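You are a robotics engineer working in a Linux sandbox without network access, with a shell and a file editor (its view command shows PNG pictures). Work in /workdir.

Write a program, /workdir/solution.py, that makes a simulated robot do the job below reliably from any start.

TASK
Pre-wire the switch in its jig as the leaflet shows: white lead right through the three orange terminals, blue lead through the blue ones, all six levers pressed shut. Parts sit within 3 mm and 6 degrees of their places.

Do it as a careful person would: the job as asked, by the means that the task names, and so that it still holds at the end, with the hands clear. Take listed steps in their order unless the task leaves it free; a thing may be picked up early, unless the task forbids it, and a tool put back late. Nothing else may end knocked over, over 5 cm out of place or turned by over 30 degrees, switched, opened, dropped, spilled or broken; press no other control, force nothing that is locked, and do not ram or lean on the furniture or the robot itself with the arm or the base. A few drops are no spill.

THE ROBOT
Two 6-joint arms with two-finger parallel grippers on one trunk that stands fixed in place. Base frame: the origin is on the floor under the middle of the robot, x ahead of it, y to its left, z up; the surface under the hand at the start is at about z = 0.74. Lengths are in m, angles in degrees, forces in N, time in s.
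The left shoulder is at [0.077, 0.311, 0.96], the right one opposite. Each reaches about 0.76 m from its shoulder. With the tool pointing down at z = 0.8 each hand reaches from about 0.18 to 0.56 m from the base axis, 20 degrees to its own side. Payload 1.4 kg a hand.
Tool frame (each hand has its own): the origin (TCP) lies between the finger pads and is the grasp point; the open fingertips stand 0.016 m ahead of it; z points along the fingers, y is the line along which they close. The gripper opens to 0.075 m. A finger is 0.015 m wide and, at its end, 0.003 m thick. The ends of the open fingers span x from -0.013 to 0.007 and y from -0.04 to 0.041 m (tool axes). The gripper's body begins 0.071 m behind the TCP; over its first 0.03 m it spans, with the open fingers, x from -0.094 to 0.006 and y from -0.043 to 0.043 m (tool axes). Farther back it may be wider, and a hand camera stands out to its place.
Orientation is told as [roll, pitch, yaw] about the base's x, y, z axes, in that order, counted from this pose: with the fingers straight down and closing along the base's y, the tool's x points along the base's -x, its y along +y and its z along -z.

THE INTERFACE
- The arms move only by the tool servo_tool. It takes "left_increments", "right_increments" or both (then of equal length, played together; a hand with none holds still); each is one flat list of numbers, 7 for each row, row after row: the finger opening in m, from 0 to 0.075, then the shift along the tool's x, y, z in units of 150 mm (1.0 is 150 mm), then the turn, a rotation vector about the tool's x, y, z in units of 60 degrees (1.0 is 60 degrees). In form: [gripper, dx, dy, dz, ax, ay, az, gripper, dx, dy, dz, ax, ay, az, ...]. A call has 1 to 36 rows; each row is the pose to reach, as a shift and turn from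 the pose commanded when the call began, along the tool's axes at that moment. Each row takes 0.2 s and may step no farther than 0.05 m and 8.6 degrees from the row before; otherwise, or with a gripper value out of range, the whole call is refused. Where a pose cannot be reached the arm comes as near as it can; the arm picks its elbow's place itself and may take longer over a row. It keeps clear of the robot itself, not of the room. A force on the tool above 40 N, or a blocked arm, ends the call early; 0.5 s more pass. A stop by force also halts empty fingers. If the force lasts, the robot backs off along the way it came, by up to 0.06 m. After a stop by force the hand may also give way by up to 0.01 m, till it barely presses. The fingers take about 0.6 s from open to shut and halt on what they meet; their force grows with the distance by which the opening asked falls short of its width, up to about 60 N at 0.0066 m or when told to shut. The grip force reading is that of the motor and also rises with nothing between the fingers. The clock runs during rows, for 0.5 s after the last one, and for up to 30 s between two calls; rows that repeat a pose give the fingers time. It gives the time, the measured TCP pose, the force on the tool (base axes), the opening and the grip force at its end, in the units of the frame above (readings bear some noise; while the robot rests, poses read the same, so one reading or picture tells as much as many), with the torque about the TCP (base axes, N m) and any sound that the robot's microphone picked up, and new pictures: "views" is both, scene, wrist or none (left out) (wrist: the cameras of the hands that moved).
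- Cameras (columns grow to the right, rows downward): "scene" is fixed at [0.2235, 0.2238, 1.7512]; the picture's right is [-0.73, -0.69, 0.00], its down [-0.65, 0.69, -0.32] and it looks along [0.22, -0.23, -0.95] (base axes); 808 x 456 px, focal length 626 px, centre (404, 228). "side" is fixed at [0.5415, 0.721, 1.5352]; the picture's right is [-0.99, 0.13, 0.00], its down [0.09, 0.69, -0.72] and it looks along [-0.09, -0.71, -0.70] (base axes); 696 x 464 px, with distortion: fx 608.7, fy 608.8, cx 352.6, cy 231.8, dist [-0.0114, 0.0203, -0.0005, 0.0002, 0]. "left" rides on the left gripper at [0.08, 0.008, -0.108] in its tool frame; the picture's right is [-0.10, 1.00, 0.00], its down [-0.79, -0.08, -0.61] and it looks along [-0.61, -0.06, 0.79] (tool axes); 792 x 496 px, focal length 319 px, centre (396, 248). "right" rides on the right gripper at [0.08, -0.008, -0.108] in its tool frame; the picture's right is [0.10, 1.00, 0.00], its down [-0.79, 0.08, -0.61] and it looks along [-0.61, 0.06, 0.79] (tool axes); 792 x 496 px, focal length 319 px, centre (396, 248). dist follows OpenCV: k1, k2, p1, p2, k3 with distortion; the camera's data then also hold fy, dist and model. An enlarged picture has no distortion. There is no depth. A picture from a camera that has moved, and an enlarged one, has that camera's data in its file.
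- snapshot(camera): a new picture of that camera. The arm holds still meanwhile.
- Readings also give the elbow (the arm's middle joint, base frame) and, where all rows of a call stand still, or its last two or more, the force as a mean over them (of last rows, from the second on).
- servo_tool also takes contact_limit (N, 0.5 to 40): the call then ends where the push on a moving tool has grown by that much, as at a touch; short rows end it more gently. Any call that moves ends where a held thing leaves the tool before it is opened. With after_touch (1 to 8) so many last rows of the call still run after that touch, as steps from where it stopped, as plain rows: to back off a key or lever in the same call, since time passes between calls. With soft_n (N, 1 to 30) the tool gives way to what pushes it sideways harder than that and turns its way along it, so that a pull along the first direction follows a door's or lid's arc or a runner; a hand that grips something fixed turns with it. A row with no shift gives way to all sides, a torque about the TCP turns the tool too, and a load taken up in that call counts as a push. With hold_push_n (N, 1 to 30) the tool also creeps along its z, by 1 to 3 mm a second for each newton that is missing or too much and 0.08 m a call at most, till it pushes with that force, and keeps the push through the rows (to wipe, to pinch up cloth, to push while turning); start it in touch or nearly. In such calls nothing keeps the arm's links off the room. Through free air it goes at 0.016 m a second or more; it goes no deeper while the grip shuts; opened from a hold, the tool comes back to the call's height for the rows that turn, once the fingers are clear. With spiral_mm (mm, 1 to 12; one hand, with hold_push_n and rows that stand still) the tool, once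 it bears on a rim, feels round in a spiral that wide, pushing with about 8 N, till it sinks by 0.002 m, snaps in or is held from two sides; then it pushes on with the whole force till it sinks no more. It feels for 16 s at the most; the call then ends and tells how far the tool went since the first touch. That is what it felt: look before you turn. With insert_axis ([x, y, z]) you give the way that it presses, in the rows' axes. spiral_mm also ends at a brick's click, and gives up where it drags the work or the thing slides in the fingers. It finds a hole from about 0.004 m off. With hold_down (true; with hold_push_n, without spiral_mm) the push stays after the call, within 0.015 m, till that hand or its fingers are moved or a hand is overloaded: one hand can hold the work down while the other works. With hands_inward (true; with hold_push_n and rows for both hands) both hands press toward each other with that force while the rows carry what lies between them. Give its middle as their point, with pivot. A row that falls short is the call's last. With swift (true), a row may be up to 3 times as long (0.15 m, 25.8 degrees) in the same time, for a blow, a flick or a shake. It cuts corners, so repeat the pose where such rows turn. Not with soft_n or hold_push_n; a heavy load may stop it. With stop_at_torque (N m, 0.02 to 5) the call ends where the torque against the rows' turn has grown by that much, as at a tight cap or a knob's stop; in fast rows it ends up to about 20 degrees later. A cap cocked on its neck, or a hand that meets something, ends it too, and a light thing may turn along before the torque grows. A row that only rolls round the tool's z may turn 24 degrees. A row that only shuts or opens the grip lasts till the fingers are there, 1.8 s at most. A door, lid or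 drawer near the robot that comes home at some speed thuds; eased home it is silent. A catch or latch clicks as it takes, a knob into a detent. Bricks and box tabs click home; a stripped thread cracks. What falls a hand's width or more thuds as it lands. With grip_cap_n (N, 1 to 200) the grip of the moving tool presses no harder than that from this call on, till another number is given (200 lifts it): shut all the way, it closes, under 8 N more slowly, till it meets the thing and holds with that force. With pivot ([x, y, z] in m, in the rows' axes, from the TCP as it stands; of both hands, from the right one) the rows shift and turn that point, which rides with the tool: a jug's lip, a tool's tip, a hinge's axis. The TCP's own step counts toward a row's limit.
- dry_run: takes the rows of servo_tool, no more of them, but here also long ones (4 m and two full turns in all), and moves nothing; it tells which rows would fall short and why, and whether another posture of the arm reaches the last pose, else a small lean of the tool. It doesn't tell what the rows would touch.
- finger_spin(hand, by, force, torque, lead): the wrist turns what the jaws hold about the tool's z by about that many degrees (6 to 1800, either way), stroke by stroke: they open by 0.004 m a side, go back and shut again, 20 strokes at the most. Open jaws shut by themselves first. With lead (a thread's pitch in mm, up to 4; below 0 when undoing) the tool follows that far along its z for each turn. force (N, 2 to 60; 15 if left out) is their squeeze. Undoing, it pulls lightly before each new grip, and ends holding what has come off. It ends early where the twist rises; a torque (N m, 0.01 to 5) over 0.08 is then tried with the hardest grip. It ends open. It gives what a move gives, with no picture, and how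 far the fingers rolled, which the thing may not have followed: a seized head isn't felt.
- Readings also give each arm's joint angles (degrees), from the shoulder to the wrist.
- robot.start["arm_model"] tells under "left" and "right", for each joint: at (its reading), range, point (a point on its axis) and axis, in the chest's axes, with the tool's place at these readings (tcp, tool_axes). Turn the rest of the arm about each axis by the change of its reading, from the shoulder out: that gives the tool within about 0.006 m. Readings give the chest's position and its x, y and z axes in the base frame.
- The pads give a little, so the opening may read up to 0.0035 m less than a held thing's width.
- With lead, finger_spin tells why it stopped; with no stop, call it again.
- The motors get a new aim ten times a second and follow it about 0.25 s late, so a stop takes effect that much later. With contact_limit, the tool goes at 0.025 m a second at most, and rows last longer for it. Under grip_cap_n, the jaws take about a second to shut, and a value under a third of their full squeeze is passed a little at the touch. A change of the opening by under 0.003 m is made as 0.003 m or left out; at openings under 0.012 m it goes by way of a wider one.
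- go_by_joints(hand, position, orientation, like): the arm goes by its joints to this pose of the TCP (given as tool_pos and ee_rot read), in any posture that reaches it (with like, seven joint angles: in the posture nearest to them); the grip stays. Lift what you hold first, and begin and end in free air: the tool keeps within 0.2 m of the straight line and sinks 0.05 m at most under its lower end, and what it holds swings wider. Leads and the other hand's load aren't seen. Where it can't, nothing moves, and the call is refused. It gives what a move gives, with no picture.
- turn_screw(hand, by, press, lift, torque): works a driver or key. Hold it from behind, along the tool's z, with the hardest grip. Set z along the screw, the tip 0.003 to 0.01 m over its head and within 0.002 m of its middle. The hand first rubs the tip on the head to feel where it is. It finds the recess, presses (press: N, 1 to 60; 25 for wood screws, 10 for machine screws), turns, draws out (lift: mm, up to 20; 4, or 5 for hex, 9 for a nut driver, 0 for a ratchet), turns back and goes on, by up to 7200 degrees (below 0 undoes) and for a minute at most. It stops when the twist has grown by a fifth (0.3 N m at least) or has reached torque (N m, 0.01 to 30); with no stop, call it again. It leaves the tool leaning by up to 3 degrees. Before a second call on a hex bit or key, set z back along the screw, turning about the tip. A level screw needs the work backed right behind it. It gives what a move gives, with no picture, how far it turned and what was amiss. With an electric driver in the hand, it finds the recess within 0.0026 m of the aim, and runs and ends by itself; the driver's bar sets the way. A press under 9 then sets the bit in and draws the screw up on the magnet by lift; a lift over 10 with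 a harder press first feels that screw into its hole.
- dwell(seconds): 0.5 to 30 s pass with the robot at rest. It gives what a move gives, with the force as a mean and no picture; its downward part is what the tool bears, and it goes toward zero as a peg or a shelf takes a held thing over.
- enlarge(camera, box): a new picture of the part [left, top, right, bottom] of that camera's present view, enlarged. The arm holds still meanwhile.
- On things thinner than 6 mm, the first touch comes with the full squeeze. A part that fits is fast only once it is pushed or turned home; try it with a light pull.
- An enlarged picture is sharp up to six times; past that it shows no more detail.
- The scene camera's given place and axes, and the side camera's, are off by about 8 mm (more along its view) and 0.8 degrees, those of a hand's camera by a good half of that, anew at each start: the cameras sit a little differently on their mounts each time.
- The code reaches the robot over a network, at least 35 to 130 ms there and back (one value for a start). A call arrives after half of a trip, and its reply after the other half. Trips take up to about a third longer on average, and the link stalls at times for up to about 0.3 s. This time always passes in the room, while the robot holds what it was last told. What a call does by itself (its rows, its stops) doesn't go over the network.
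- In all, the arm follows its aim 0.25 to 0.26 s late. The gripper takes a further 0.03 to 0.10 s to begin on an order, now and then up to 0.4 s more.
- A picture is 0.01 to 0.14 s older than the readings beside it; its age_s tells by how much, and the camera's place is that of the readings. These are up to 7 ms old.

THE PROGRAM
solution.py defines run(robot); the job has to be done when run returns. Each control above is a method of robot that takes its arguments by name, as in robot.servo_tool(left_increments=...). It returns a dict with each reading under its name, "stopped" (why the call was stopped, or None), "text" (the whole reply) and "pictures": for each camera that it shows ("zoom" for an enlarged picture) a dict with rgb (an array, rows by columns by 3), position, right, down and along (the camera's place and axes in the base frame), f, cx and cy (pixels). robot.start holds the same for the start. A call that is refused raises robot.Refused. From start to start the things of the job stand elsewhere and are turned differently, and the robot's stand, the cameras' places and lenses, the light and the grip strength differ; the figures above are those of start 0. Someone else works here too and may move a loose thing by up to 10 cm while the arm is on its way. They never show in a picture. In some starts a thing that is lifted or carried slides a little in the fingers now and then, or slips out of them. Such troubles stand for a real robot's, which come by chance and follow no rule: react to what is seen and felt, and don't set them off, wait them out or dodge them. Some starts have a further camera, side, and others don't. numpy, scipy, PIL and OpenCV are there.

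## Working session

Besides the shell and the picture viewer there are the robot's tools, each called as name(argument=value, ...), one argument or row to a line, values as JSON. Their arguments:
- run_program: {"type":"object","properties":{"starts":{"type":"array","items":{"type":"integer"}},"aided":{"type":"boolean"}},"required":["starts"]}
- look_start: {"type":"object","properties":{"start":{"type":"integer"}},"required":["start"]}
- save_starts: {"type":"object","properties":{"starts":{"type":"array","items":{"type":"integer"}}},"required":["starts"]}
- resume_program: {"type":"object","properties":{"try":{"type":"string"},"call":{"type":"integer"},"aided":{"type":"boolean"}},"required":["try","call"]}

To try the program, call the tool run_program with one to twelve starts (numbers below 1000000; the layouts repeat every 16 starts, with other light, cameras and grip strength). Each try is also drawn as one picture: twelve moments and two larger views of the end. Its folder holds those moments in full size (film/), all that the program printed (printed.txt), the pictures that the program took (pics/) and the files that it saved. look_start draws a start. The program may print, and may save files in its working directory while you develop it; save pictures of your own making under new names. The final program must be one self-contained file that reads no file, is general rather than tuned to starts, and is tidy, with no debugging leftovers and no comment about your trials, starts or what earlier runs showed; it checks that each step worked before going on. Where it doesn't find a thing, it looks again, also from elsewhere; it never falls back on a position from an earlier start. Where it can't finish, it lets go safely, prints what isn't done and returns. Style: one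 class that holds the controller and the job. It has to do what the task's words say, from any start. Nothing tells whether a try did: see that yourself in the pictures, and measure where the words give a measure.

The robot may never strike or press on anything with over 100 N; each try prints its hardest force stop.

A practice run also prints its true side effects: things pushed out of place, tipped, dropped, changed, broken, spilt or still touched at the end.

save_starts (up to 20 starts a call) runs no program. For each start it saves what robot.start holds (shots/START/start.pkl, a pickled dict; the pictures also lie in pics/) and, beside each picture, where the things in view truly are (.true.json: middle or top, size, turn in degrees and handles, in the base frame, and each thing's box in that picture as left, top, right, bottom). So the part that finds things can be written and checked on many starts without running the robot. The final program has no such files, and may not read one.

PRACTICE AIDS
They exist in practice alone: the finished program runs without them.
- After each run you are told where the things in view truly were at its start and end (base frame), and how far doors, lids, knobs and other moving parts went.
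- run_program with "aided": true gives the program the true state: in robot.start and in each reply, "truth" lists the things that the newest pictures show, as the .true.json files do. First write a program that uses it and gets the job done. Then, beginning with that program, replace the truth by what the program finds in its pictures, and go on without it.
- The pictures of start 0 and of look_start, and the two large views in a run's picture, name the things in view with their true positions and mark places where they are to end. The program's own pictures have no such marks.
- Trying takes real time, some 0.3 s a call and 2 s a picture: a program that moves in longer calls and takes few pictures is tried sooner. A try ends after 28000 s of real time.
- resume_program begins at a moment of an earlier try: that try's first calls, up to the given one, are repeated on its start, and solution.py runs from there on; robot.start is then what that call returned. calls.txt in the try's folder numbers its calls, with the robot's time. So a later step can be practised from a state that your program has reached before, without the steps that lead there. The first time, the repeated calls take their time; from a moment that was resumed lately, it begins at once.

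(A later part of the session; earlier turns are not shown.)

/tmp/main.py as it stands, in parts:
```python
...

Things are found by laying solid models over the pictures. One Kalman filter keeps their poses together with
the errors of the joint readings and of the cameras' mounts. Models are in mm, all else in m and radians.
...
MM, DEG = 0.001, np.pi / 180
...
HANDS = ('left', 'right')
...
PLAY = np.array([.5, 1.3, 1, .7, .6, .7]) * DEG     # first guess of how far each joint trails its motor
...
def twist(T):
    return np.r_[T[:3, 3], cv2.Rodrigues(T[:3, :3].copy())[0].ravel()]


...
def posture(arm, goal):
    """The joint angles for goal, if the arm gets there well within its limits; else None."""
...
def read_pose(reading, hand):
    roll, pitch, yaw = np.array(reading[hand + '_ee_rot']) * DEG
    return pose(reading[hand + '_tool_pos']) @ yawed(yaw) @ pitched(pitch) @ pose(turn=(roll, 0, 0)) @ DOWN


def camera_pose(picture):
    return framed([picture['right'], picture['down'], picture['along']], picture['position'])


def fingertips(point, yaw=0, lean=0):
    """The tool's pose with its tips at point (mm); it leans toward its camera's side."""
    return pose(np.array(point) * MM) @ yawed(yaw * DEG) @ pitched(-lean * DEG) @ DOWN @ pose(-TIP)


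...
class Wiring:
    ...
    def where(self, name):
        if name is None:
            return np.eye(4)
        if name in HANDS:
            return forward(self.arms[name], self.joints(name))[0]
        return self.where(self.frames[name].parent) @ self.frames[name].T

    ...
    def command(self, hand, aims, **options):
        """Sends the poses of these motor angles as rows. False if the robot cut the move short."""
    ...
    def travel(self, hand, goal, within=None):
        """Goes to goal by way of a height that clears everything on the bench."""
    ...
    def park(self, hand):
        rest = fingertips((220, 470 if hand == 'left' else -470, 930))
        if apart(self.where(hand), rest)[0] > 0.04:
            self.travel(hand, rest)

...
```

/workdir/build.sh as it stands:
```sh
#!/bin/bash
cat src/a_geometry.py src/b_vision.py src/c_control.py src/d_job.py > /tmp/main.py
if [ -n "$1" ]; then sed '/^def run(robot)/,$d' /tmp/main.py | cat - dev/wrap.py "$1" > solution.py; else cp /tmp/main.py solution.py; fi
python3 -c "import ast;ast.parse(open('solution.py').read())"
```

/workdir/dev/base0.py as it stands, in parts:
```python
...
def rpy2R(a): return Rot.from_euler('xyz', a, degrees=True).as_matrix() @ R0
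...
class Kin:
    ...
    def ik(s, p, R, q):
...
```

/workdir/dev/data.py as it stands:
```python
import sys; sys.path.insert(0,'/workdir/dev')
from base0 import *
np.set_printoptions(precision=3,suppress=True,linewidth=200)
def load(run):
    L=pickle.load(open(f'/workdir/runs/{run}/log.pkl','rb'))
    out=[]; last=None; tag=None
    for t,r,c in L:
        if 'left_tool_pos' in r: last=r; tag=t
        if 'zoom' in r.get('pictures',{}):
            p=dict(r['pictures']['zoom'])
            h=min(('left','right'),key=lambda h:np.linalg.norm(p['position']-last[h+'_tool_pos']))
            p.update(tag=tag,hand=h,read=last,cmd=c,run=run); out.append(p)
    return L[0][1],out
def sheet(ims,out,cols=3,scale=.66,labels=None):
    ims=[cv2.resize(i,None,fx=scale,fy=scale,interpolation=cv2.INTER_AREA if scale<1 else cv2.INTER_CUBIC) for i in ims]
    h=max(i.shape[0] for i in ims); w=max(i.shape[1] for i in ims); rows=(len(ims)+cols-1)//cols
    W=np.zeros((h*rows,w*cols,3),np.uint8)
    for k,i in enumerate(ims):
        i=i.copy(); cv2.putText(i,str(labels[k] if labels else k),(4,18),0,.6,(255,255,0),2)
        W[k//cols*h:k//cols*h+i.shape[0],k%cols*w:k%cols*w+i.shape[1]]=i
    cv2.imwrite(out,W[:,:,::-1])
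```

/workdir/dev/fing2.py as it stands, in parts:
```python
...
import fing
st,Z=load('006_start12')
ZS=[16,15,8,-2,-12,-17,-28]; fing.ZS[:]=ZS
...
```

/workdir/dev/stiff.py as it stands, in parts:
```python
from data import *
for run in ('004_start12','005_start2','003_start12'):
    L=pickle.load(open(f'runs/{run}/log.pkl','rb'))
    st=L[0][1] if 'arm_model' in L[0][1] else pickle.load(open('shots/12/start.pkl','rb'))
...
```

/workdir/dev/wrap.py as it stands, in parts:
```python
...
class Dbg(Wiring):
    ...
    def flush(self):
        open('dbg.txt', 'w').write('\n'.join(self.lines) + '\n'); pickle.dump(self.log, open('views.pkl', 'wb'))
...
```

```bash
cd /workdir; python3 - <<'E'
import sys,pickle
exec(open('/tmp/main.py').read())
np.set_printoptions(precision=2,suppress=True,linewidth=200)
U=np.repeat([1000,1/DEG],3)
for run in ('006_start12','005_start2'):
  L=pickle.load(open(f'runs/{run}/log.pkl','rb')); last=None; n=0
  for t,r,c in L:
    if 'left_tool_pos' in r: last=r
    for k,p in r.get('pictures',{}).items():
        if k in('scene','side'): continue
        h=min(HANDS,key=lambda h:norm(p['position']-last[h+'_tool_pos']))
        M=inv(read_pose(last,h))@camera_pose(p); n+=1
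        if n<14 or n%8==0: print(run,t,k,h,twist(M)*U,p['position'].tolist(),last[h+'_tool_pos'])
E
```

```text
006_start12 start right right [  80.35   -7.68 -108.57  -30.56  -27.69   81.04] [0.2112, -0.2739, 1.0716] [0.2919, -0.2648, 0.9634]
006_start12 start left left [  79.04    8.45 -108.31  -28.42  -31.36   91.69] [0.2153, 0.4173, 1.0719] [0.2925, 0.4099, 0.9622]
006_start12 zoom zoom left [  79.16    7.93 -108.14  -28.49  -31.28   91.66] [0.2029, 0.2592, 1.0086] [0.2807, 0.251, 0.8995]
006_start12 zoom zoom left [  79.24    8.02 -107.99  -28.5   -31.38   91.7 ] [0.2027, 0.2591, 1.0086] [0.2804, 0.251, 0.8995]
006_start12 zoom zoom left [  79.24    8.12 -107.99  -28.42  -31.4    91.68] [0.2026, 0.2592, 1.0086] [0.2803, 0.251, 0.8995]
006_start12 zoom zoom left [  79.27    8.03 -108.01  -28.51  -31.38   91.74] [0.2024, 0.2591, 1.0083] [0.2807, 0.2508, 0.8996]
006_start12 zoom zoom left [  79.17    8.03 -108.11  -28.44  -31.37   91.73] [0.2023, 0.2592, 1.0083] [0.2805, 0.2509, 0.8995]
006_start12 snap left left [  79.17    8.03 -108.11  -28.44  -31.37   91.73] [0.2023, 0.2592, 1.0083] [0.2805, 0.2509, 0.8995]
006_start12 zoom zoom right [  80.49   -7.4  -108.08  -30.55  -27.73   81.03] [0.2753, -0.1305, 0.9709] [0.354, -0.1219, 0.8616]
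006_start12 zoom zoom right [  80.52   -7.34 -108.29  -30.58  -27.77   81.04] [0.2754, -0.1304, 0.9709] [0.3543, -0.1221, 0.8615]
006_start12 zoom zoom right [  80.6    -7.38 -108.3   -30.57  -27.77   81.  ] [0.2756, -0.1306, 0.9709] [0.3546, -0.1222, 0.8615]
006_start12 zoom zoom right [  80.49   -7.32 -107.94  -30.65  -27.71   80.95] [0.2761, -0.1304, 0.9705] [0.3552, -0.1222, 0.8616]
006_start12 zoom zoom right [  80.52   -7.28 -108.08  -30.62  -27.73   81.01] [0.2764, -0.13, 0.9708] [0.3557, -0.1217, 0.8619]
006_start12 zoom zoom left [  79.63    8.77 -108.09  -28.55  -31.37   91.76] [0.2776, 0.1158, 0.9537] [0.3177, -0.0112, 0.9728]
005_start2 start right right [  80.85   -7.74 -108.39  -30.68  -27.62   81.24] [0.194, -0.291, 1.0713] [0.2748, -0.2817, 0.963]
005_start2 start left left [  79.53    8.4  -107.92  -28.57  -31.28   91.85] [0.2271, 0.39, 1.0727] [0.3044, 0.3827, 0.9631]
005_start2 rack_full right right [  80.67   -7.62 -108.21  -30.64  -27.68   81.21] [0.3351, -0.2926, 0.9644] [0.415, -0.2839, 0.8557]
005_start2 zoom zoom right [  80.67   -7.62 -108.21  -30.64  -27.68   81.2 ] [0.3351, -0.2926, 0.9644] [0.415, -0.2839, 0.8557]
005_start2 rack_full right right [  80.9    -7.83 -107.88  -30.65  -27.61   81.16] [0.3887, -0.291, 0.9798] [0.4439, -0.2827, 0.8568]
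005_start2 zoom zoom right [  80.9    -7.83 -107.88  -30.65  -27.61   81.16] [0.3887, -0.291, 0.9798] [0.4439, -0.2827, 0.8568]
005_start2 rack_full right right [  79.96   -7.77 -109.05  -30.65  -27.61   81.21] [0.2498, -0.2912, 0.8868] [0.3737, -0.2824, 0.8328]
005_start2 zoom zoom right [  79.96   -7.77 -109.05  -30.65  -27.61   81.21] [0.2498, -0.2912, 0.8868] [0.3737, -0.2824, 0.8328]
005_start2 rack_full right right [  80.51   -7.2  -108.22  -30.75  -27.71   81.16] [0.3608, -0.3534, 0.9618] [0.4152, -0.2906, 0.8553]
005_start2 zoom zoom right [  80.44   -7.27 -108.22  -30.74  -27.71   81.15] [0.3609, -0.3534, 0.9618] [0.4152, -0.2906, 0.8553]
005_start2 rack_full right right [  79.8    -7.22 -108.1   -30.7   -27.84   81.13] [0.4288, -0.3803, 0.9563] [0.4212, -0.2992, 0.8492]
005_start2 zoom zoom right [  79.8    -7.22 -108.1   -30.7   -27.84   81.13] [0.4288, -0.3803, 0.9563] [0.4212, -0.2992, 0.8492]
005_start2 rack_full right right [  79.48   -7.12 -108.25  -30.69  -27.88   81.04] [0.424, -0.4582, 0.9058] [0.4181, -0.3398, 0.8423]
005_start2 zoom zoom right [  79.76   -7.32 -108.5   -30.72  -27.86   81.08] [0.4272, -0.2203, 0.9621] [0.4193, -0.1382, 0.8554]
005_start2 zoom zoom right [  80.65   -6.75 -108.31  -30.71  -27.69   81.17] [0.3217, -0.1948, 1.0342] [0.3884, -0.1462, 0.9271]
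005_start2 zoom zoom right [  80.25   -8.06 -108.33  -30.55  -27.61   81.22] [0.3283, -0.0512, 0.9773] [0.4064, -0.1031, 0.8801]
005_start2 zoom zoom right [  80.1    -6.71 -108.42  -30.64  -27.79   81.15] [0.4293, -0.2175, 0.9653] [0.4384, -0.1368, 0.8575]
005_start2 zoom zoom right [  80.     -6.88 -108.25  -30.71  -27.73   81.16] [0.411, -0.2181, 0.9797] [0.4158, -0.1398, 0.8701]
005_start2 zoom zoom right [  79.71   -7.15 -108.08  -30.64  -27.96   81.01] [0.4144, -0.2176, 0.9534] [0.4176, -0.1374, 0.8455]
005_start2 zoom zoom left [  79.8     8.91 -108.18  -28.35  -31.25   91.84] [0.3853, 0.1248, 0.941] [0.431, 0.0561, 0.8345]
005_start2 zoom zoom left [  79.39    8.76 -108.44  -28.44  -31.2    91.85] [0.3049, 0.113, 0.8974] [0.4089, 0.0642, 0.8271]
005_start2 zoom zoom left [  78.89    7.81 -107.8   -28.58  -31.47   91.86] [0.283, -0.0651, 0.8479] [0.3894, 0.0098, 0.8167]
005_start2 zoom zoom left [  80.63    7.4  -108.25  -28.29  -31.36   91.77] [0.5409, 0.151, 0.9078] [0.4545, 0.0857, 0.8269]
```

```bash
cd /workdir; python3 - <<'E'
import sys; sys.path.insert(0,'dev')
from data import *
L=pickle.load(open('runs/004_start12/log.pkl','rb'))
R=[r for t,r,c in L if 'left_tool_pos' in r]
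for r in R[5:45]: print(r['time_s'],r['left_tool_pos'],r['left_ee_rot'],r['left_joint angles'],r['left_elbow'])
A=np.array([np.r_[np.array(r['left_tool_pos'])*1000,r['left_ee_rot'],np.array(r['left_joint angles'])[[0,1,3,4,5,6]],np.array(r['left_elbow'])*1000,np.array(r['chest position'])*1000] for r in R[5:]])
print(A.std(0)); B=A-A.mean(0)
for k in (1,2,4,8,16): print(k,(B[k:]*B[:-k]).mean(0)/B.var(0))
E
cat runs/009_start12/calls.txt | sed -n 20,30p | cut -c1-300
```

```text
5.3 [0.279, 0.4193, 0.9729] [-0.2, 1.5, 0.2] [-24.2, 5.0, 0.0, 101.3, 75.2, 90.4, -24.0] [0.0991, 0.3182, 1.223]
6.0 [0.2791, 0.4193, 0.973] [-0.2, 1.5, 0.2] [-24.2, 5.0, 0.0, 101.3, 75.2, 90.4, -24.0] [0.0991, 0.3182, 1.223]
6.8 [0.2791, 0.4194, 0.9731] [-0.2, 1.5, 0.2] [-24.2, 5.0, 0.0, 101.3, 75.2, 90.4, -24.0] [0.0991, 0.3182, 1.223]
7.6 [0.2788, 0.4192, 0.9731] [-0.2, 1.4, 0.2] [-24.2, 5.0, 0.0, 101.3, 75.2, 90.4, -24.0] [0.0991, 0.3182, 1.223]
8.3 [0.2788, 0.4192, 0.9731] [-0.2, 1.4, 0.2] [-24.2, 5.0, 0.0, 101.2, 75.2, 90.4, -24.0] [0.0991, 0.3182, 1.223]
9.1 [0.2788, 0.4193, 0.9732] [-0.2, 1.4, 0.2] [-24.2, 4.9, 0.0, 101.2, 75.2, 90.4, -24.0] [0.0991, 0.3182, 1.223]
9.8 [0.2789, 0.4193, 0.9733] [-0.2, 1.4, 0.2] [-24.2, 4.9, 0.0, 101.2, 75.2, 90.4, -24.0] [0.0991, 0.3182, 1.223]
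10.6 [0.2789, 0.4194, 0.9734] [-0.2, 1.4, 0.3] [-24.2, 4.9, 0.0, 101.2, 75.2, 90.4, -24.0] [0.0991, 0.3182, 1.223]
11.4 [0.279, 0.4194, 0.9734] [-0.2, 1.4, 0.3] [-24.2, 4.9, 0.0, 101.2, 75.2, 90.4, -24.0] [0.0991, 0.3182, 1.223]
12.1 [0.279, 0.4194, 0.9735] [-0.2, 1.3, 0.3] [-24.2, 4.9, 0.0, 101.2, 75.2, 90.4, -24.0] [0.099, 0.317, 1.223]
12.9 [0.2791, 0.4195, 0.9736] [-0.2, 1.3, 0.3] [-24.2, 4.9, 0.0, 101.2, 75.2, 90.4, -24.0] [0.099, 0.317, 1.223]
13.6 [0.2791, 0.4195, 0.9736] [-0.2, 1.3, 0.3] [-24.2, 4.9, 0.0, 101.2, 75.2, 90.4, -24.0] [0.099, 0.317, 1.223]
14.4 [0.2794, 0.4196, 0.9738] [-0.2, 1.3, 0.3] [-24.3, 4.9, 0.0, 101.1, 75.2, 90.4, -24.0] [0.099, 0.317, 1.223]
15.2 [0.2795, 0.4197, 0.9739] [-0.2, 1.3, 0.3] [-24.3, 4.9, 0.0, 101.1, 75.2, 90.4, -24.0] [0.099, 0.317, 1.223]
15.9 [0.2795, 0.4197, 0.9739] [-0.2, 1.3, 0.3] [-24.3, 4.9, 0.0, 101.1, 75.2, 90.4, -24.0] [0.099, 0.317, 1.223]
16.7 [0.2795, 0.4197, 0.974] [-0.2, 1.2, 0.3] [-24.3, 4.9, 0.0, 101.1, 75.2, 90.4, -24.0] [0.099, 0.317, 1.223]
17.4 [0.2796, 0.4198, 0.974] [-0.1, 1.2, 0.3] [-24.3, 4.9, 0.0, 101.1, 75.2, 90.4, -24.0] [0.099, 0.317, 1.223]
18.2 [0.2796, 0.4198, 0.9741] [-0.1, 1.2, 0.3] [-24.3, 4.9, 0.0, 101.1, 75.2, 90.4, -24.0] [0.099, 0.317, 1.223]
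18.9 [0.2797, 0.4198, 0.9742] [-0.1, 1.2, 0.3] [-24.3, 4.9, 0.0, 101.1, 75.2, 90.4, -24.0] [0.099, 0.317, 1.223]
19.7 [0.2797, 0.4199, 0.9742] [-0.1, 1.2, 0.3] [-24.3, 4.9, 0.0, 101.1, 75.2, 90.4, -24.0] [0.099, 0.317, 1.223]
20.4 [0.2797, 0.4199, 0.9743] [-0.1, 1.2, 0.3] [-24.3, 4.9, 0.0, 101.0, 75.2, 90.4, -24.0] [0.099, 0.317, 1.223]
21.2 [0.2797, 0.4199, 0.9743] [-0.1, 1.2, 0.3] [-24.3, 4.9, 0.0, 101.0, 75.2, 90.4, -24.0] [0.099, 0.317, 1.223]
22.0 [0.2798, 0.4201, 0.9744] [-0.1, 1.2, 0.3] [-24.3, 4.9, 0.0, 101.0, 75.2, 90.4, -24.0] [0.099, 0.317, 1.223]
22.7 [0.2798, 0.4201, 0.9744] [-0.1, 1.1, 0.3] [-24.3, 4.9, 0.0, 101.0, 75.2, 90.4, -24.0] [0.099, 0.317, 1.223]
23.5 [0.2798, 0.4201, 0.9745] [-0.1, 1.1, 0.3] [-24.3, 4.9, 0.0, 101.0, 75.2, 90.4, -24.0] [0.099, 0.317, 1.223]
24.2 [0.2799, 0.4201, 0.9746] [-0.1, 1.1, 0.3] [-24.3, 4.9, 0.0, 101.0, 75.2, 90.4, -24.0] [0.099, 0.317, 1.223]
25.0 [0.2799, 0.4202, 0.9746] [-0.1, 1.1, 0.3] [-24.3, 4.9, 0.0, 101.0, 75.2, 90.4, -24.0] [0.099, 0.317, 1.223]
25.8 [0.2799, 0.4202, 0.9747] [-0.1, 1.1, 0.3] [-24.3, 4.8, 0.0, 101.0, 75.2, 90.4, -24.0] [0.099, 0.317, 1.223]
26.5 [0.28, 0.4202, 0.9747] [-0.1, 1.1, 0.3] [-24.3, 4.8, 0.0, 101.0, 75.2, 90.3, -24.0] [0.099, 0.317, 1.223]
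27.3 [0.28, 0.4202, 0.9748] [-0.1, 1.1, 0.3] [-24.3, 4.8, 0.0, 101.0, 75.2, 90.3, -24.0] [0.099, 0.317, 1.223]
28.0 [0.28, 0.4203, 0.9748] [-0.1, 1.0, 0.3] [-24.3, 4.8, 0.0, 100.9, 75.2, 90.3, -24.0] [0.099, 0.317, 1.223]
28.8 [0.2801, 0.4203, 0.9749] [-0.1, 1.0, 0.3] [-24.3, 4.8, 0.0, 100.9, 75.2, 90.3, -24.0] [0.098, 0.317, 1.2231]
29.6 [0.2801, 0.4203, 0.9749] [-0.1, 1.0, 0.3] [-24.3, 4.8, 0.0, 100.9, 75.2, 90.3, -24.0] [0.098, 0.317, 1.2231]
30.3 [0.2804, 0.4202, 0.9748] [-0.1, 1.0, 0.3] [-24.3, 4.8, 0.0, 100.9, 75.2, 90.3, -24.0] [0.098, 0.317, 1.2231]
31.1 [0.2804, 0.4202, 0.9748] [-0.1, 1.0, 0.3] [-24.3, 4.8, 0.0, 100.9, 75.2, 90.3, -24.0] [0.098, 0.317, 1.2231]
31.8 [0.2804, 0.4203, 0.9749] [-0.1, 1.0, 0.3] [-24.3, 4.8, 0.0, 100.9, 75.2, 90.3, -24.0] [0.098, 0.317, 1.2231]
32.6 [0.2804, 0.4204, 0.9749] [-0.1, 1.0, 0.3] [-24.4, 4.8, 0.0, 100.9, 75.2, 90.3, -24.1] [0.098, 0.317, 1.2231]
33.3 [0.2804, 0.4204, 0.975] [-0.1, 1.0, 0.3] [-24.4, 4.8, 0.0, 100.9, 75.2, 90.3, -24.1] [0.098, 0.317, 1.2231]
34.1 [0.2804, 0.4205, 0.975] [-0.1, 1.0, 0.3] [-24.4, 4.8, 0.0, 100.9, 75.2, 90.3, -24.1] [0.098, 0.317, 1.2231]
34.9 [0.2805, 0.4205, 0.9751] [-0.1, 1.0, 0.3] [-24.4, 4.8, 0.0, 100.9, 75.2, 90.3, -24.1] [0.098, 0.317, 1.2231]
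[0.618 0.644 1.322 0.098 0.307 0.023 0.103 0.137 0.229 0.05  0.052 0.077 0.691 0.308 0.05  0.    0.    0.   ]
1 [0.975 0.98  0.98  0.975 0.976 0.864 0.976 0.97  0.975 0.983 0.946 0.981 0.975 0.895 0.968   nan   nan   nan]
2 [0.954 0.959 0.961 0.95  0.951 0.725 0.952 0.939 0.949 0.966 0.891 0.961 0.95  0.788 0.935   nan   nan   nan]
4 [0.896 0.916 0.923 0.898 0.906 0.441 0.903 0.877 0.896 0.931 0.778 0.92  0.899 0.568 0.867   nan   nan   nan]
8 [ 0.75   0.813  0.842  0.789  0.819 -0.004  0.8    0.783  0.819  0.858  0.54   0.835  0.79   0.107  0.725    nan    nan    nan]
16 [ 0.512  0.601  0.68   0.547  0.668 -0.009  0.644  0.646  0.636  0.694  0.338  0.646  0.564 -0.023  0.409    nan    nan    nan]
20 34.4 s servo_tool
21 39.2 s servo_tool
22 40.4 s servo_tool
23 40.4 s enlarge
24 41.5 s servo_tool
25 43.1 s dwell
26 43.1 s enlarge
27 44.1 s servo_tool
28 45.7 s dwell
29 45.7 s enlarge
30 46.8 s servo_tool<stdin>:8: RuntimeWarning: invalid value encountered in divide
```

```bash
cd /workdir; python3 - <<'E'
import sys; sys.path.insert(0,'dev')
from data import *
L=pickle.load(open('runs/004_start12/log.pkl','rb'))
st=L[0][1] if 'arm_model' in L[0][1] else pickle.load(open('shots/12/start.pkl','rb'))
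K=Kin(st['arm_model']['right'],np.array(st['chest position']))
np.set_printoptions(precision=2)
for t,r,c in L[3:64]:
    if 'right_tool_pos' not in r: continue
    qj=np.radians(np.array(r['right_joint angles'])[K.idx]); q=K.ik(np.array(r['right_tool_pos']),rpy2R(r['right_ee_rot']),qj); qc=K.ik(*c['right'],q)
    print(r['time_s'],'cmd',np.degrees(qc),'read',np.degrees(qj),'ik-read',np.degrees(q-qj),r['right_elbow'])
E
```

```text
3.8 cmd [ 21.26  34.33  94.69  50.97  90.01 -68.74] read [ 21.2  33.6  95.6  51.6  89.5 -67.9] ik-read [-0.05 -0.01 -0.02  0.07 -0.05  0.05] [0.2152, -0.24, 1.1801]
4.5 cmd [ 21.15  34.71  94.08  51.21  90.01 -68.84] read [ 21.1  33.6  95.3  51.6  89.5 -67.9] ik-read [ 0.01 -0.   -0.05  0.08 -0.03 -0.09] [0.2152, -0.24, 1.1801]
5.3 cmd [ 21.05  35.08  93.46  51.46  90.01 -68.94] read [ 21.1  33.9  94.6  51.7  89.5 -68.1] ik-read [-0.03  0.04 -0.06  0.04 -0.01  0.07] [0.2161, -0.2399, 1.179]
6.0 cmd [ 20.95  35.45  92.83  51.71  90.01 -69.05] read [ 21.   34.3  93.9  51.7  89.5 -68.2] ik-read [ 0.01  0.01 -0.01  0.01  0.01  0.01] [0.218, -0.239, 1.1783]
6.8 cmd [ 20.85  35.83  92.21  51.96  90.01 -69.15] read [ 21.   34.8  93.1  51.7  89.5 -68.2] ik-read [ 0.    0.03 -0.09  0.14 -0.01  0.01] [0.219, -0.2389, 1.1768]
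7.6 cmd [ 20.75  36.21  91.57  52.22  90.01 -69.25] read [ 21.   35.1  92.6  51.8  89.5 -68.3] ik-read [-0.07 -0.09  0.04 -0.09  0.01  0.04] [0.22, -0.2389, 1.1759]
8.3 cmd [ 20.65  36.59  90.93  52.47  90.01 -69.35] read [ 20.9  35.5  92.   51.8  89.5 -68.4] ik-read [-0.02 -0.01  0.08  0.    0.   -0.01] [0.222, -0.238, 1.1751]
9.1 cmd [ 20.55  36.97  90.29  52.73  90.01 -69.45] read [ 20.9  35.9  91.4  52.   89.5 -68.5] ik-read [-0.02 -0.04  0.06  0.05  0.   -0.01] [0.2231, -0.2381, 1.1741]
9.8 cmd [ 20.45  37.36  89.64  53.    90.01 -69.54] read [ 20.9  36.1  90.8  52.4  89.5 -68.6] ik-read [-0.03 -0.01 -0.06  0.04  0.04 -0.02] [0.2242, -0.2369, 1.173]
10.6 cmd [ 20.55  36.97  90.29  52.73  90.01 -69.45] read [ 20.9  36.2  90.8  52.4  89.5 -68.6] ik-read [-0.08 -0.04  0.04 -0.02  0.   -0.07] [0.2242, -0.2369, 1.173]
11.4 cmd [ 20.65  36.59  90.93  52.47  90.01 -69.35] read [ 20.9  36.2  90.8  52.4  89.5 -68.6] ik-read [-0.06 -0.03  0.01 -0.01  0.   -0.05] [0.2242, -0.2369, 1.173]
12.1 cmd [ 20.75  36.21  91.57  52.22  90.01 -69.25] read [ 20.9  36.2  90.8  52.4  89.5 -68.6] ik-read [-0.05 -0.05  0.04 -0.03  0.   -0.04] [0.2242, -0.2369, 1.173]
12.9 cmd [ 20.85  35.83  92.21  51.96  90.01 -69.15] read [ 20.9  36.1  91.   52.3  89.5 -68.6] ik-read [ 0.06  0.03  0.02  0.05  0.06 -0.03] [0.2242, -0.2369, 1.173]
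13.6 cmd [ 20.95  35.45  92.83  51.71  90.01 -69.05] read [ 21.   36.1  91.9  52.3  89.5 -68.6] ik-read [ 0.    0.01 -0.04 -0.01  0.08  0.01] [0.2242, -0.2369, 1.173]
14.4 cmd [ 21.05  35.08  93.46  51.46  90.01 -68.94] read [ 21.1  36.1  92.4  52.3  89.5 -68.6] ik-read [-0.08 -0.04  0.04 -0.04 -0.01 -0.08] [0.2242, -0.2369, 1.173]
15.2 cmd [ 21.15  34.71  94.08  51.21  90.01 -68.84] read [ 21.1  36.   93.4  52.   89.5 -68.6] ik-read [-0.03 -0.01  0.08 -0.04  0.05 -0.03] [0.2241, -0.2371, 1.1742]
15.9 cmd [ 21.26  34.33  94.69  50.97  90.01 -68.74] read [ 21.1  36.   93.8  51.7  89.5 -68.6] ik-read [ 0.   -0.01  0.07 -0.03  0.02  0.  ] [0.2231, -0.237, 1.174]
16.7 cmd [ 21.36  33.96  95.3   50.73  90.01 -68.63] read [ 21.2  35.8  94.3  51.5  89.5 -68.6] ik-read [-0.08 -0.07  0.08 -0.09  0.02  0.02] [0.2231, -0.237, 1.174]
17.4 cmd [ 21.47  33.6   95.91  50.49  90.01 -68.53] read [ 21.2  35.3  94.9  51.3  89.5 -68.6] ik-read [-0.03 -0.01 -0.06  0.09  0.02  0.07] [0.2211, -0.238, 1.175]
18.2 cmd [ 21.58  33.23  96.51  50.26  90.01 -68.42] read [ 21.2  34.8  95.7  51.   89.5 -68.6] ik-read [-0.04 -0.02  0.04  0.09 -0.02 -0.04] [0.2189, -0.238, 1.1771]
18.9 cmd [ 21.68  32.86  97.11  50.02  90.01 -68.31] read [ 21.2  34.4  96.3  50.8  89.5 -68.6] ik-read [-0.03  0.03  0.02 -0.03  0.02 -0.03] [0.218, -0.239, 1.1779]
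19.7 cmd [ 21.79  32.5   97.7   49.8   90.01 -68.2 ] read [ 21.3  34.2  96.7  50.7  89.5 -68.5] ik-read [ 0.05 -0.03 -0.05  0.    0.02 -0.05] [0.2169, -0.239, 1.178]
20.4 cmd [ 21.9   32.14  98.29  49.57  90.01 -68.09] read [ 21.5  34.   97.3  50.3  89.5 -68.5] ik-read [-0.01  0.05 -0.14  0.14  0.07 -0.  ] [0.2159, -0.239, 1.179]
21.2 cmd [ 21.58  33.23  96.51  50.26  90.01 -68.42] read [ 21.5  33.9  97.4  50.3  89.5 -68.5] ik-read [-0.03  0.11 -0.18  0.12  0.07  0.07] [0.2159, -0.239, 1.179]
22.0 cmd [ 21.26  34.33  94.69  50.97  90.01 -68.74] read [ 21.3  34.   95.7  50.4  89.5 -68.5] ik-read [ 0.    0.01 -0.03  0.04  0.03  0.01] [0.2159, -0.239, 1.179]
22.7 cmd [ 21.53  34.48  94.45  51.06  90.01 -68.47] read [ 21.4  34.   95.6  50.5  89.5 -68.5] ik-read [ 0.03  0.06 -0.13  0.1   0.03  0.04] [0.2159, -0.239, 1.179]
23.5 cmd [ 21.79  34.63  94.21  51.16  90.01 -68.2 ] read [ 21.5  34.   95.1  50.7  89.5 -68.5] ik-read [-0.05  0.02 -0.03  0.02  0.04 -0.04] [0.2159, -0.239, 1.179]
24.2 cmd [ 22.06  34.78  93.96  51.26  90.01 -67.93] read [ 21.7  34.   94.9  50.9  89.5 -68.3] ik-read [-0.07  0.    0.07 -0.06  0.04 -0.07] [0.2162, -0.2381, 1.1791]
25.0 cmd [ 22.33  34.93  93.71  51.36  90.01 -67.67] read [ 21.8  34.1  94.6  50.9  89.5 -68.1] ik-read [ 0.01 -0.06  0.07 -0.02  0.03  0.02] [0.2162, -0.2381, 1.1791]
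25.8 cmd [ 22.59  35.08  93.46  51.46  90.01 -67.4 ] read [ 22.1  34.1  94.4  51.   89.5 -67.8] ik-read [ 0.05 -0.04 -0.   -0.06  0.1  -0.04] [0.216, -0.2371, 1.179]
26.5 cmd [ 22.85  35.23  93.2   51.56  90.01 -67.14] read [ 22.5  34.3  93.9  51.1  89.5 -67.6] ik-read [-0.07 -0.    0.05  0.01  0.01  0.04] [0.2158, -0.2347, 1.178]
27.3 cmd [ 23.12  35.39  92.94  51.67  90.01 -66.88] read [ 22.8  34.3  93.9  51.3  89.5 -67.3] ik-read [-0.02  0.04 -0.08  0.03  0.07 -0.01] [0.2158, -0.2347, 1.178]
28.0 cmd [ 23.38  35.55  92.67  51.77  90.01 -66.62] read [ 23.1  34.5  93.6  51.4  89.5 -67. ] ik-read [-0.02  0.01 -0.09  0.06  0.07 -0.01] [0.2159, -0.2341, 1.1781]
28.8 cmd [ 23.12  35.39  92.94  51.67  90.01 -66.88] read [ 23.1  34.5  93.6  51.3  89.5 -66.9] ik-read [-0.01  0.04 -0.11  0.16  0.07  0.  ] [0.2159, -0.2341, 1.1781]
29.6 cmd [ 22.85  35.23  93.2   51.56  90.01 -67.14] read [ 23.   34.5  93.6  51.3  89.5 -66.9] ik-read [ 0.03 -0.04  0.03  0.01  0.11  0.04] [0.2159, -0.2341, 1.1781]
30.3 cmd [ 22.59  35.08  93.46  51.46  90.01 -67.4 ] read [ 22.8  34.5  93.7  51.3  89.5 -66.9] ik-read [ 0.04 -0.08 -0.03  0.01  0.11 -0.05] [0.2159, -0.2341, 1.1781]
31.1 cmd [ 22.33  34.93  93.71  51.36  90.01 -67.67] read [ 22.8  34.4  93.7  51.3  89.6 -67. ] ik-read [-0.01  0.02 -0.04  0.01  0.01  0.1 ] [0.2159, -0.2341, 1.1781]
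31.8 cmd [ 22.06  34.78  93.96  51.26  90.01 -67.93] read [ 22.7  34.4  93.7  51.3  89.6 -67. ] ik-read [-0.01  0.02 -0.01 -0.02  0.01 -0.  ] [0.2159, -0.2349, 1.178]
32.6 cmd [ 21.79  34.63  94.21  51.16  90.01 -68.2 ] read [ 22.4  34.4  93.7  51.2  89.6 -67.3] ik-read [ 0.01 -0.03  0.09  0.03  0.01  0.02] [0.216, -0.236, 1.1779]
33.3 cmd [ 21.53  34.48  94.45  51.06  90.01 -68.47] read [ 22.1  34.4  93.7  51.2  89.6 -67.5] ik-read [ 0.01 -0.    0.1  -0.    0.01 -0.08] [0.2172, -0.2361, 1.1779]
34.1 cmd [ 21.26  34.33  94.69  50.97  90.01 -68.74] read [ 21.9  34.4  93.8  51.2  89.6 -67.8] ik-read [-0.07  0.07 -0.12  0.14 -0.03  0.04] [0.2171, -0.237, 1.1781]
34.9 cmd [ 20.99  34.19  94.93  50.88  90.01 -69.01] read [ 21.5  34.4  93.9  51.2  89.6 -68.1] ik-read [ 0.01 -0.01 -0.    0.01 -0.04  0.02] [0.2169, -0.238, 1.1779]
35.6 cmd [ 20.72  34.05  95.16  50.78  90.01 -69.28] read [ 21.3  34.4  94.2  51.2  89.6 -68.3] ik-read [-0.01 -0.07  0.05 -0.07 -0.02 -0.  ] [0.2181, -0.2391, 1.1779]
36.4 cmd [ 20.45  33.91  95.39  50.69  90.01 -69.55] read [ 20.9  34.4  94.4  51.2  89.6 -68.7] ik-read [ 0.    0.02 -0.1   0.02 -0.    0.01] [0.2178, -0.2399, 1.178]
37.1 cmd [ 20.17  33.77  95.62  50.61  90.01 -69.82] read [ 20.7  34.4  94.7  51.2  89.6 -68.9] ik-read [ 0.02 -0.07 -0.    0.04 -0.02 -0.07] [0.2178, -0.2399, 1.178]
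37.9 cmd [ 19.9   33.64  95.84  50.52  90.01 -70.09] read [ 20.3  34.3  95.   51.1  89.6 -69.3] ik-read [-0.    0.05 -0.05  0.08  0.01  0.  ] [0.2182, -0.241, 1.1782]
38.6 cmd [ 19.63  33.5   96.06  50.43  90.01 -70.37] read [ 20.2  34.3  95.2  51.1  89.6 -69.5] ik-read [-0.05 -0.01  0.03 -0.04 -0.02 -0.04] [0.219, -0.2419, 1.1781]
39.4 cmd [ 20.45  33.91  95.39  50.69  90.01 -69.55] read [ 20.4  34.4  95.1  51.1  89.6 -69.5] ik-read [-0.04 -0.13  0.14 -0.03 -0.02 -0.04] [0.2182, -0.2412, 1.1781]
40.2 cmd [ 21.26  34.33  94.69  50.97  90.01 -68.74] read [ 20.8  34.4  95.   51.2  89.6 -69.3] ik-read [-0.05 -0.03  0.08 -0.07 -0.03  0.05] [0.2181, -0.2399, 1.1781]
40.9 cmd [ 21.26  34.15  94.5   51.35  90.01 -68.74] read [ 20.9  34.4  95.   51.2  89.6 -69.1] ik-read [ 0.   -0.03  0.04 -0.04 -0.03  0.  ] [0.2181, -0.2399, 1.1781]
41.7 cmd [ 21.26  33.96  94.3   51.73  90.01 -68.74] read [ 20.9  34.4  95.   51.2  89.6 -69.1] ik-read [-0.01  0.04 -0.09  0.12 -0.06 -0.01] [0.2181, -0.2399, 1.1781]
42.4 cmd [ 21.26  33.78  94.1   52.11  90.01 -68.74] read [ 20.9  34.4  95.   51.5  89.6 -69.1] ik-read [ 0.03  0.03 -0.13  0.09 -0.04  0.03] [0.2181, -0.2399, 1.1781]
43.2 cmd [ 21.26  33.6   93.89  52.5   90.01 -68.74] read [ 20.9  34.4  94.8  51.8  89.6 -69.1] ik-read [ 0.01  0.01 -0.08  0.09  0.02 -0.09] [0.2181, -0.2399, 1.1781]
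44.0 cmd [ 21.26  33.43  93.69  52.88  90.01 -68.74] read [ 20.9  34.4  94.8  52.   89.6 -69.1] ik-read [ 0.02 -0.07 -0.01 -0.   -0.02 -0.08] [0.2181, -0.2399, 1.1781]
44.7 cmd [ 21.26  33.26  93.47  53.27  90.01 -68.74] read [ 20.9  34.3  94.6  52.5  89.6 -69.1] ik-read [-0.01  0.03  0.08 -0.08 -0.03 -0.1 ] [0.2181, -0.2399, 1.1781]
45.5 cmd [ 21.26  33.08  93.26  53.65  90.01 -68.74] read [ 20.9  34.3  94.6  52.8  89.6 -69.2] ik-read [ 0.01  0.02 -0.02  0.05 -0.04  0.01] [0.2181, -0.2399, 1.1781]
46.2 cmd [ 21.26  32.92  93.04  54.04  90.01 -68.74] read [ 20.9  34.3  94.2  53.2  89.6 -69.2] ik-read [ 0.01  0.03  0.02  0.   -0.04  0.02] [0.2181, -0.2399, 1.1781]
47.0 cmd [ 21.26  33.08  93.26  53.65  90.01 -68.74] read [ 20.9  34.3  94.2  53.2  89.6 -69.1] ik-read [ 0.01  0.01 -0.    0.04 -0.04 -0.08] [0.2181, -0.2399, 1.1781]
47.8 cmd [ 21.26  33.26  93.47  53.27  90.01 -68.74] read [ 21.   34.3  94.2  53.2  89.6 -69.1] ik-read [-0.08  0.04 -0.04  0.06 -0.04 -0.07] [0.2181, -0.2399, 1.1781]
48.5 cmd [ 21.26  33.43  93.69  52.88  90.01 -68.74] read [ 21.   34.3  94.2  53.2  89.6 -69.1] ik-read [-0.05 -0.03  0.03 -0.05 -0.01 -0.05] [0.2181, -0.2399, 1.1781]
49.3 cmd [ 21.26  33.6   93.89  52.5   90.01 -68.74] read [ 21.   34.3  94.2  52.9  89.6 -69.1] ik-read [-0.07  0.02 -0.05  0.06 -0.03 -0.06] [0.2181, -0.2399, 1.1781]
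```

```bash
cd /workdir; cat > dev/x3.py <<'E'
def run(robot):
    w = Dbg(robot); rng = np.random.default_rng(1); data = []
    try:
        hand = 'right'; arm = w.arms[hand]; w.park('left')
        T0 = fingertips((490, -120, 880), 90, 0); w.travel(hand, T0); q0 = posture(arm, T0)
        def rec(tag, **k): data.append(dict(tag=tag, q=arm.q.copy(), T=read_pose(w.reading, hand), **k))
        w.command(hand, [arm.q] * 2); rec('start')
        for hold in (1, 2):
            for k in range(30):
                q = arm.q.copy(); s = np.where(np.abs(q0 - q) > 1 * DEG, np.sign(q0 - q), rng.choice([-1, 1], 6)); a = s * PLAY * rng.uniform(.9, 2.4, 6)
                w.command(hand, [q + a] * hold + [q, q]); rec('pulse%d' % hold, before=q, a=a)
        for n, top in ((6, 2.2), (10, 2.2), (10, 1.8)):
            for k in range(10):
                q = q0 + rng.normal(0, .6, 6) * DEG; b = arm.q.copy()
                w.command(hand, [q + PLAY * A * (-1) ** i for i, A in enumerate(np.linspace(top, .9, n))] + [q]); rec('dither%d_%.1f' % (n, top), before=b, aim=q)
    finally: pickle.dump(data, open('data.pkl', 'wb')); w.flush()
E
./build.sh dev/x3.py; cat > dev/an3.py <<'E'
import sys,pickle,numpy as np
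np.set_printoptions(precision=2,suppress=True,linewidth=220)
for run in sys.argv[1:]:
    D=pickle.load(open(run+'/data.pkl','rb'))
    for tag in sorted({d['tag'] for d in D}):
        E=[d for d in D if d['tag']==tag]
        if tag.startswith('pulse'):
            print(run,tag)
            for j in range(6):
                P=sorted((np.degrees(d['a'][j]),np.degrees(d['q'][j]-d['before'][j])) for d in E)
                print(j,' '.join('%.1f:%.2f'%p for p in P))
        elif tag.startswith('dither'):
            e=np.degrees([d['q']-d['aim'] for d in E]); print(tag,'mean',e.mean(0),'std',e.std(0))
E
```

```text
(no output)
```

run_program(
  starts=[12,3],
  aided=true,
)

```text
start 12: the program crashed; ended at 2 s after 1 calls; force stops 0; side effects: none; picture: runs/010_start12/film.png
truly, at the start (base frame, m): lever-terminal switch middle [0.46, 0.137, 0.754], turned 90.0 degrees; white bridge lead middle [0.452, -0.24, 0.765], turned -90.0 degrees; blue bridge lead middle [0.408, -0.24, 0.765], turned -90.0 degrees; grey bell push module middle [0.42, 0.34, 0.757], turned -90.0 degrees; white socket module middle [0.42, 0.285, 0.757], turned -90.0 degrees; red pigtail middle [0.511, 0.334, 0.788], turned -90.0 degrees; brown pigtail middle [0.512, 0.302, 0.788], turned -90.0 degrees; cream switch module middle [0.42, 0.23, 0.757], turned -90.0 degrees; white pigtail middle [0.512, 0.268, 0.788], turned -90.0 degrees; blue pigtail middle [0.547, 0.333, 0.788], turned -90.0 degrees; green pigtail middle [0.547, 0.3, 0.788], turned -90.0 degrees; black pigtail middle [0.548, 0.268, 0.788], turned -90.0 degrees; first orange terminal lever middle [0.45, 0.156, 0.776], turned to 60.0 degrees (shut 0.0, open 60.0); yellow pigtail middle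 [0.548, 0.236, 0.788], turned -90.0 degrees; white face plate middle [0.44, 0.655, 0.757], turned -90.0 degrees; first blue terminal lever middle [0.469, 0.156, 0.776], turned to 60.0 degrees (shut 0.0, open 60.0)
truly, at the end (base frame, m): lever-terminal switch middle [0.46, 0.137, 0.754], turned 90.0 degrees; white bridge lead middle [0.452, -0.24, 0.765], turned -90.0 degrees; blue bridge lead middle [0.408, -0.24, 0.765], turned -90.0 degrees; grey bell push module middle [0.42, 0.34, 0.757], turned -90.0 degrees; white socket module middle [0.42, 0.285, 0.757], turned -90.0 degrees; white face plate middle [0.44, 0.655, 0.757], turned -90.0 degrees; red pigtail middle [0.511, 0.334, 0.788], turned -90.0 degrees; cream switch module middle [0.42, 0.23, 0.757], turned -90.0 degrees; brown pigtail middle [0.512, 0.302, 0.788], turned -90.0 degrees; blue pigtail middle [0.547, 0.333, 0.788], turned -90.0 degrees; white pigtail middle [0.512, 0.268, 0.788], turned -90.0 degrees; green pigtail middle [0.547, 0.3, 0.788], turned -90.0 degrees; black pigtail middle [0.548, 0.268, 0.788], turned -90.0 degrees; first orange terminal lever middle [0.45, 0.156, 0.776], turned to 60.0 degrees (shut 0.0, open 60.0); yellow pigtail middle [0.548, 0.236, 0.788], turned -90.0 degrees; first blue terminal lever middle [0.469, 0.156, 0.776], turned to 60.0 degrees (shut 0.0, open 60.0)
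truly, parts that move: first orange terminal lever turns from 0 (shut) to 60 (open) degrees: 60 at the start, 60 to 60 on the way, 60 at the end; first blue terminal lever turns from 0 (shut) to 60 (open) degrees: 60 at the start, 60 to 60 on the way, 60 at the end
Traceback (most recent call last):
  File "solution.py", line 885, in run
    T0 = fingertips((490, -120, 880), 90, 0); w.travel(hand, T0); q0 = posture(arm, T0)
                                              ~~~~~~~~^^^^^^^^^^
  File "solution.py", line 629, in travel
    raise RuntimeError(f'the {hand} hand cannot reach where it has to go')
RuntimeError: the right hand cannot reach where it has to go

start 3: the program crashed; ended at 6 s after 2 calls; force stops 0; side effects: none; picture: runs/010_start3/film.png
truly, at the start (base frame, m): lever-terminal switch middle [0.497, 0.184, 0.754], turned -147.0 degrees; white bridge lead middle [0.502, -0.19, 0.765], turned -90.0 degrees; blue bridge lead middle [0.458, -0.19, 0.765], turned -90.0 degrees; first blue terminal lever middle [0.475, 0.182, 0.776], turned to 60.0 degrees (shut 0.0, open 60.0); first orange terminal lever middle [0.486, 0.166, 0.776], turned to 60.0 degrees (shut 0.0, open 60.0); second blue terminal lever middle [0.492, 0.192, 0.776], turned to 60.0 degrees (shut 0.0, open 60.0); second orange terminal lever middle [0.502, 0.177, 0.776], turned to 60.0 degrees (shut 0.0, open 60.0); third blue terminal lever middle [0.508, 0.203, 0.776], turned to 60.0 degrees (shut 0.0, open 60.0); third orange terminal lever middle [0.518, 0.187, 0.776], turned to 60.0 degrees (shut 0.0, open 60.0); cream switch module middle [0.47, 0.28, 0.757], turned -90.0 degrees; white socket module middle [0.47, 0.335, 0.757], turned -90.0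 degrees
truly, at the end (base frame, m): lever-terminal switch middle [0.497, 0.184, 0.754], turned -147.0 degrees; white bridge lead middle [0.502, -0.19, 0.765], turned -90.0 degrees; blue bridge lead middle [0.458, -0.19, 0.765], turned -90.0 degrees; grey bell push module middle [0.47, 0.39, 0.757], turned -90.0 degrees; white socket module middle [0.47, 0.335, 0.757], turned -90.0 degrees; cream switch module middle [0.47, 0.28, 0.757], turned -90.0 degrees; red pigtail middle [0.561, 0.384, 0.788], turned -90.0 degrees; brown pigtail middle [0.562, 0.352, 0.788], turned -90.0 degrees; white face plate middle [0.49, 0.705, 0.757], turned -90.0 degrees; white pigtail middle [0.562, 0.318, 0.788], turned -90.0 degrees; blue pigtail middle [0.597, 0.383, 0.788], turned -90.0 degrees; first blue terminal lever middle [0.475, 0.182, 0.776], turned to 60.0 degrees (shut 0.0, open 60.0); second blue terminal lever middle [0.492, 0.192, 0.776], turned to 60.0 degrees (shut 0.0, open 60.0); green pigtail middle [0.597, 0.35, 0.788], turned -90.0 degrees; third blue terminal lever middle [0.508, 0.203, 0.776], turned to 60.0 degrees (shut 0.0, open 60.0); black pigtail middle [0.598, 0.318, 0.788], turned -90.0 degrees
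truly, parts that move: first blue terminal lever turns from 0 (shut) to 60 (open) degrees: 60 at the start, 60 to 60 on the way, 60 at the end; first orange terminal lever turns from 0 (shut) to 60 (open) degrees: 60 at the start, 60 to 60 on the way, 60 at the end; second blue terminal lever turns from 0 (shut) to 60 (open) degrees: 60 at the start, 60 to 60 on the way, 60 at the end; second orange terminal lever turns from 0 (shut) to 60 (open) degrees: 60 at the start, 60 to 60 on the way, 60 at the end; third blue terminal lever turns from 0 (shut) to 60 (open) degrees: 60 at the start, 60 to 60 on the way, 60 at the end; third orange terminal lever turns from 0 (shut) to 60 (open) degrees: 60 at the start, 60 to 60 on the way, 60 at the end
Traceback (most recent call last):
  File "solution.py", line 885, in run
    T0 = fingertips((490, -120, 880), 90, 0); w.travel(hand, T0); q0 = posture(arm, T0)
                                              ~~~~~~~~^^^^^^^^^^
  File "solution.py", line 629, in travel
    raise RuntimeError(f'the {hand} hand cannot reach where it has to go')
RuntimeError: the right hand cannot reach where it has to go
```

```bash
cd /workdir; python3 dev/an3.py $(ls -d runs/* | tail -2)
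```

```text
(no output)
```

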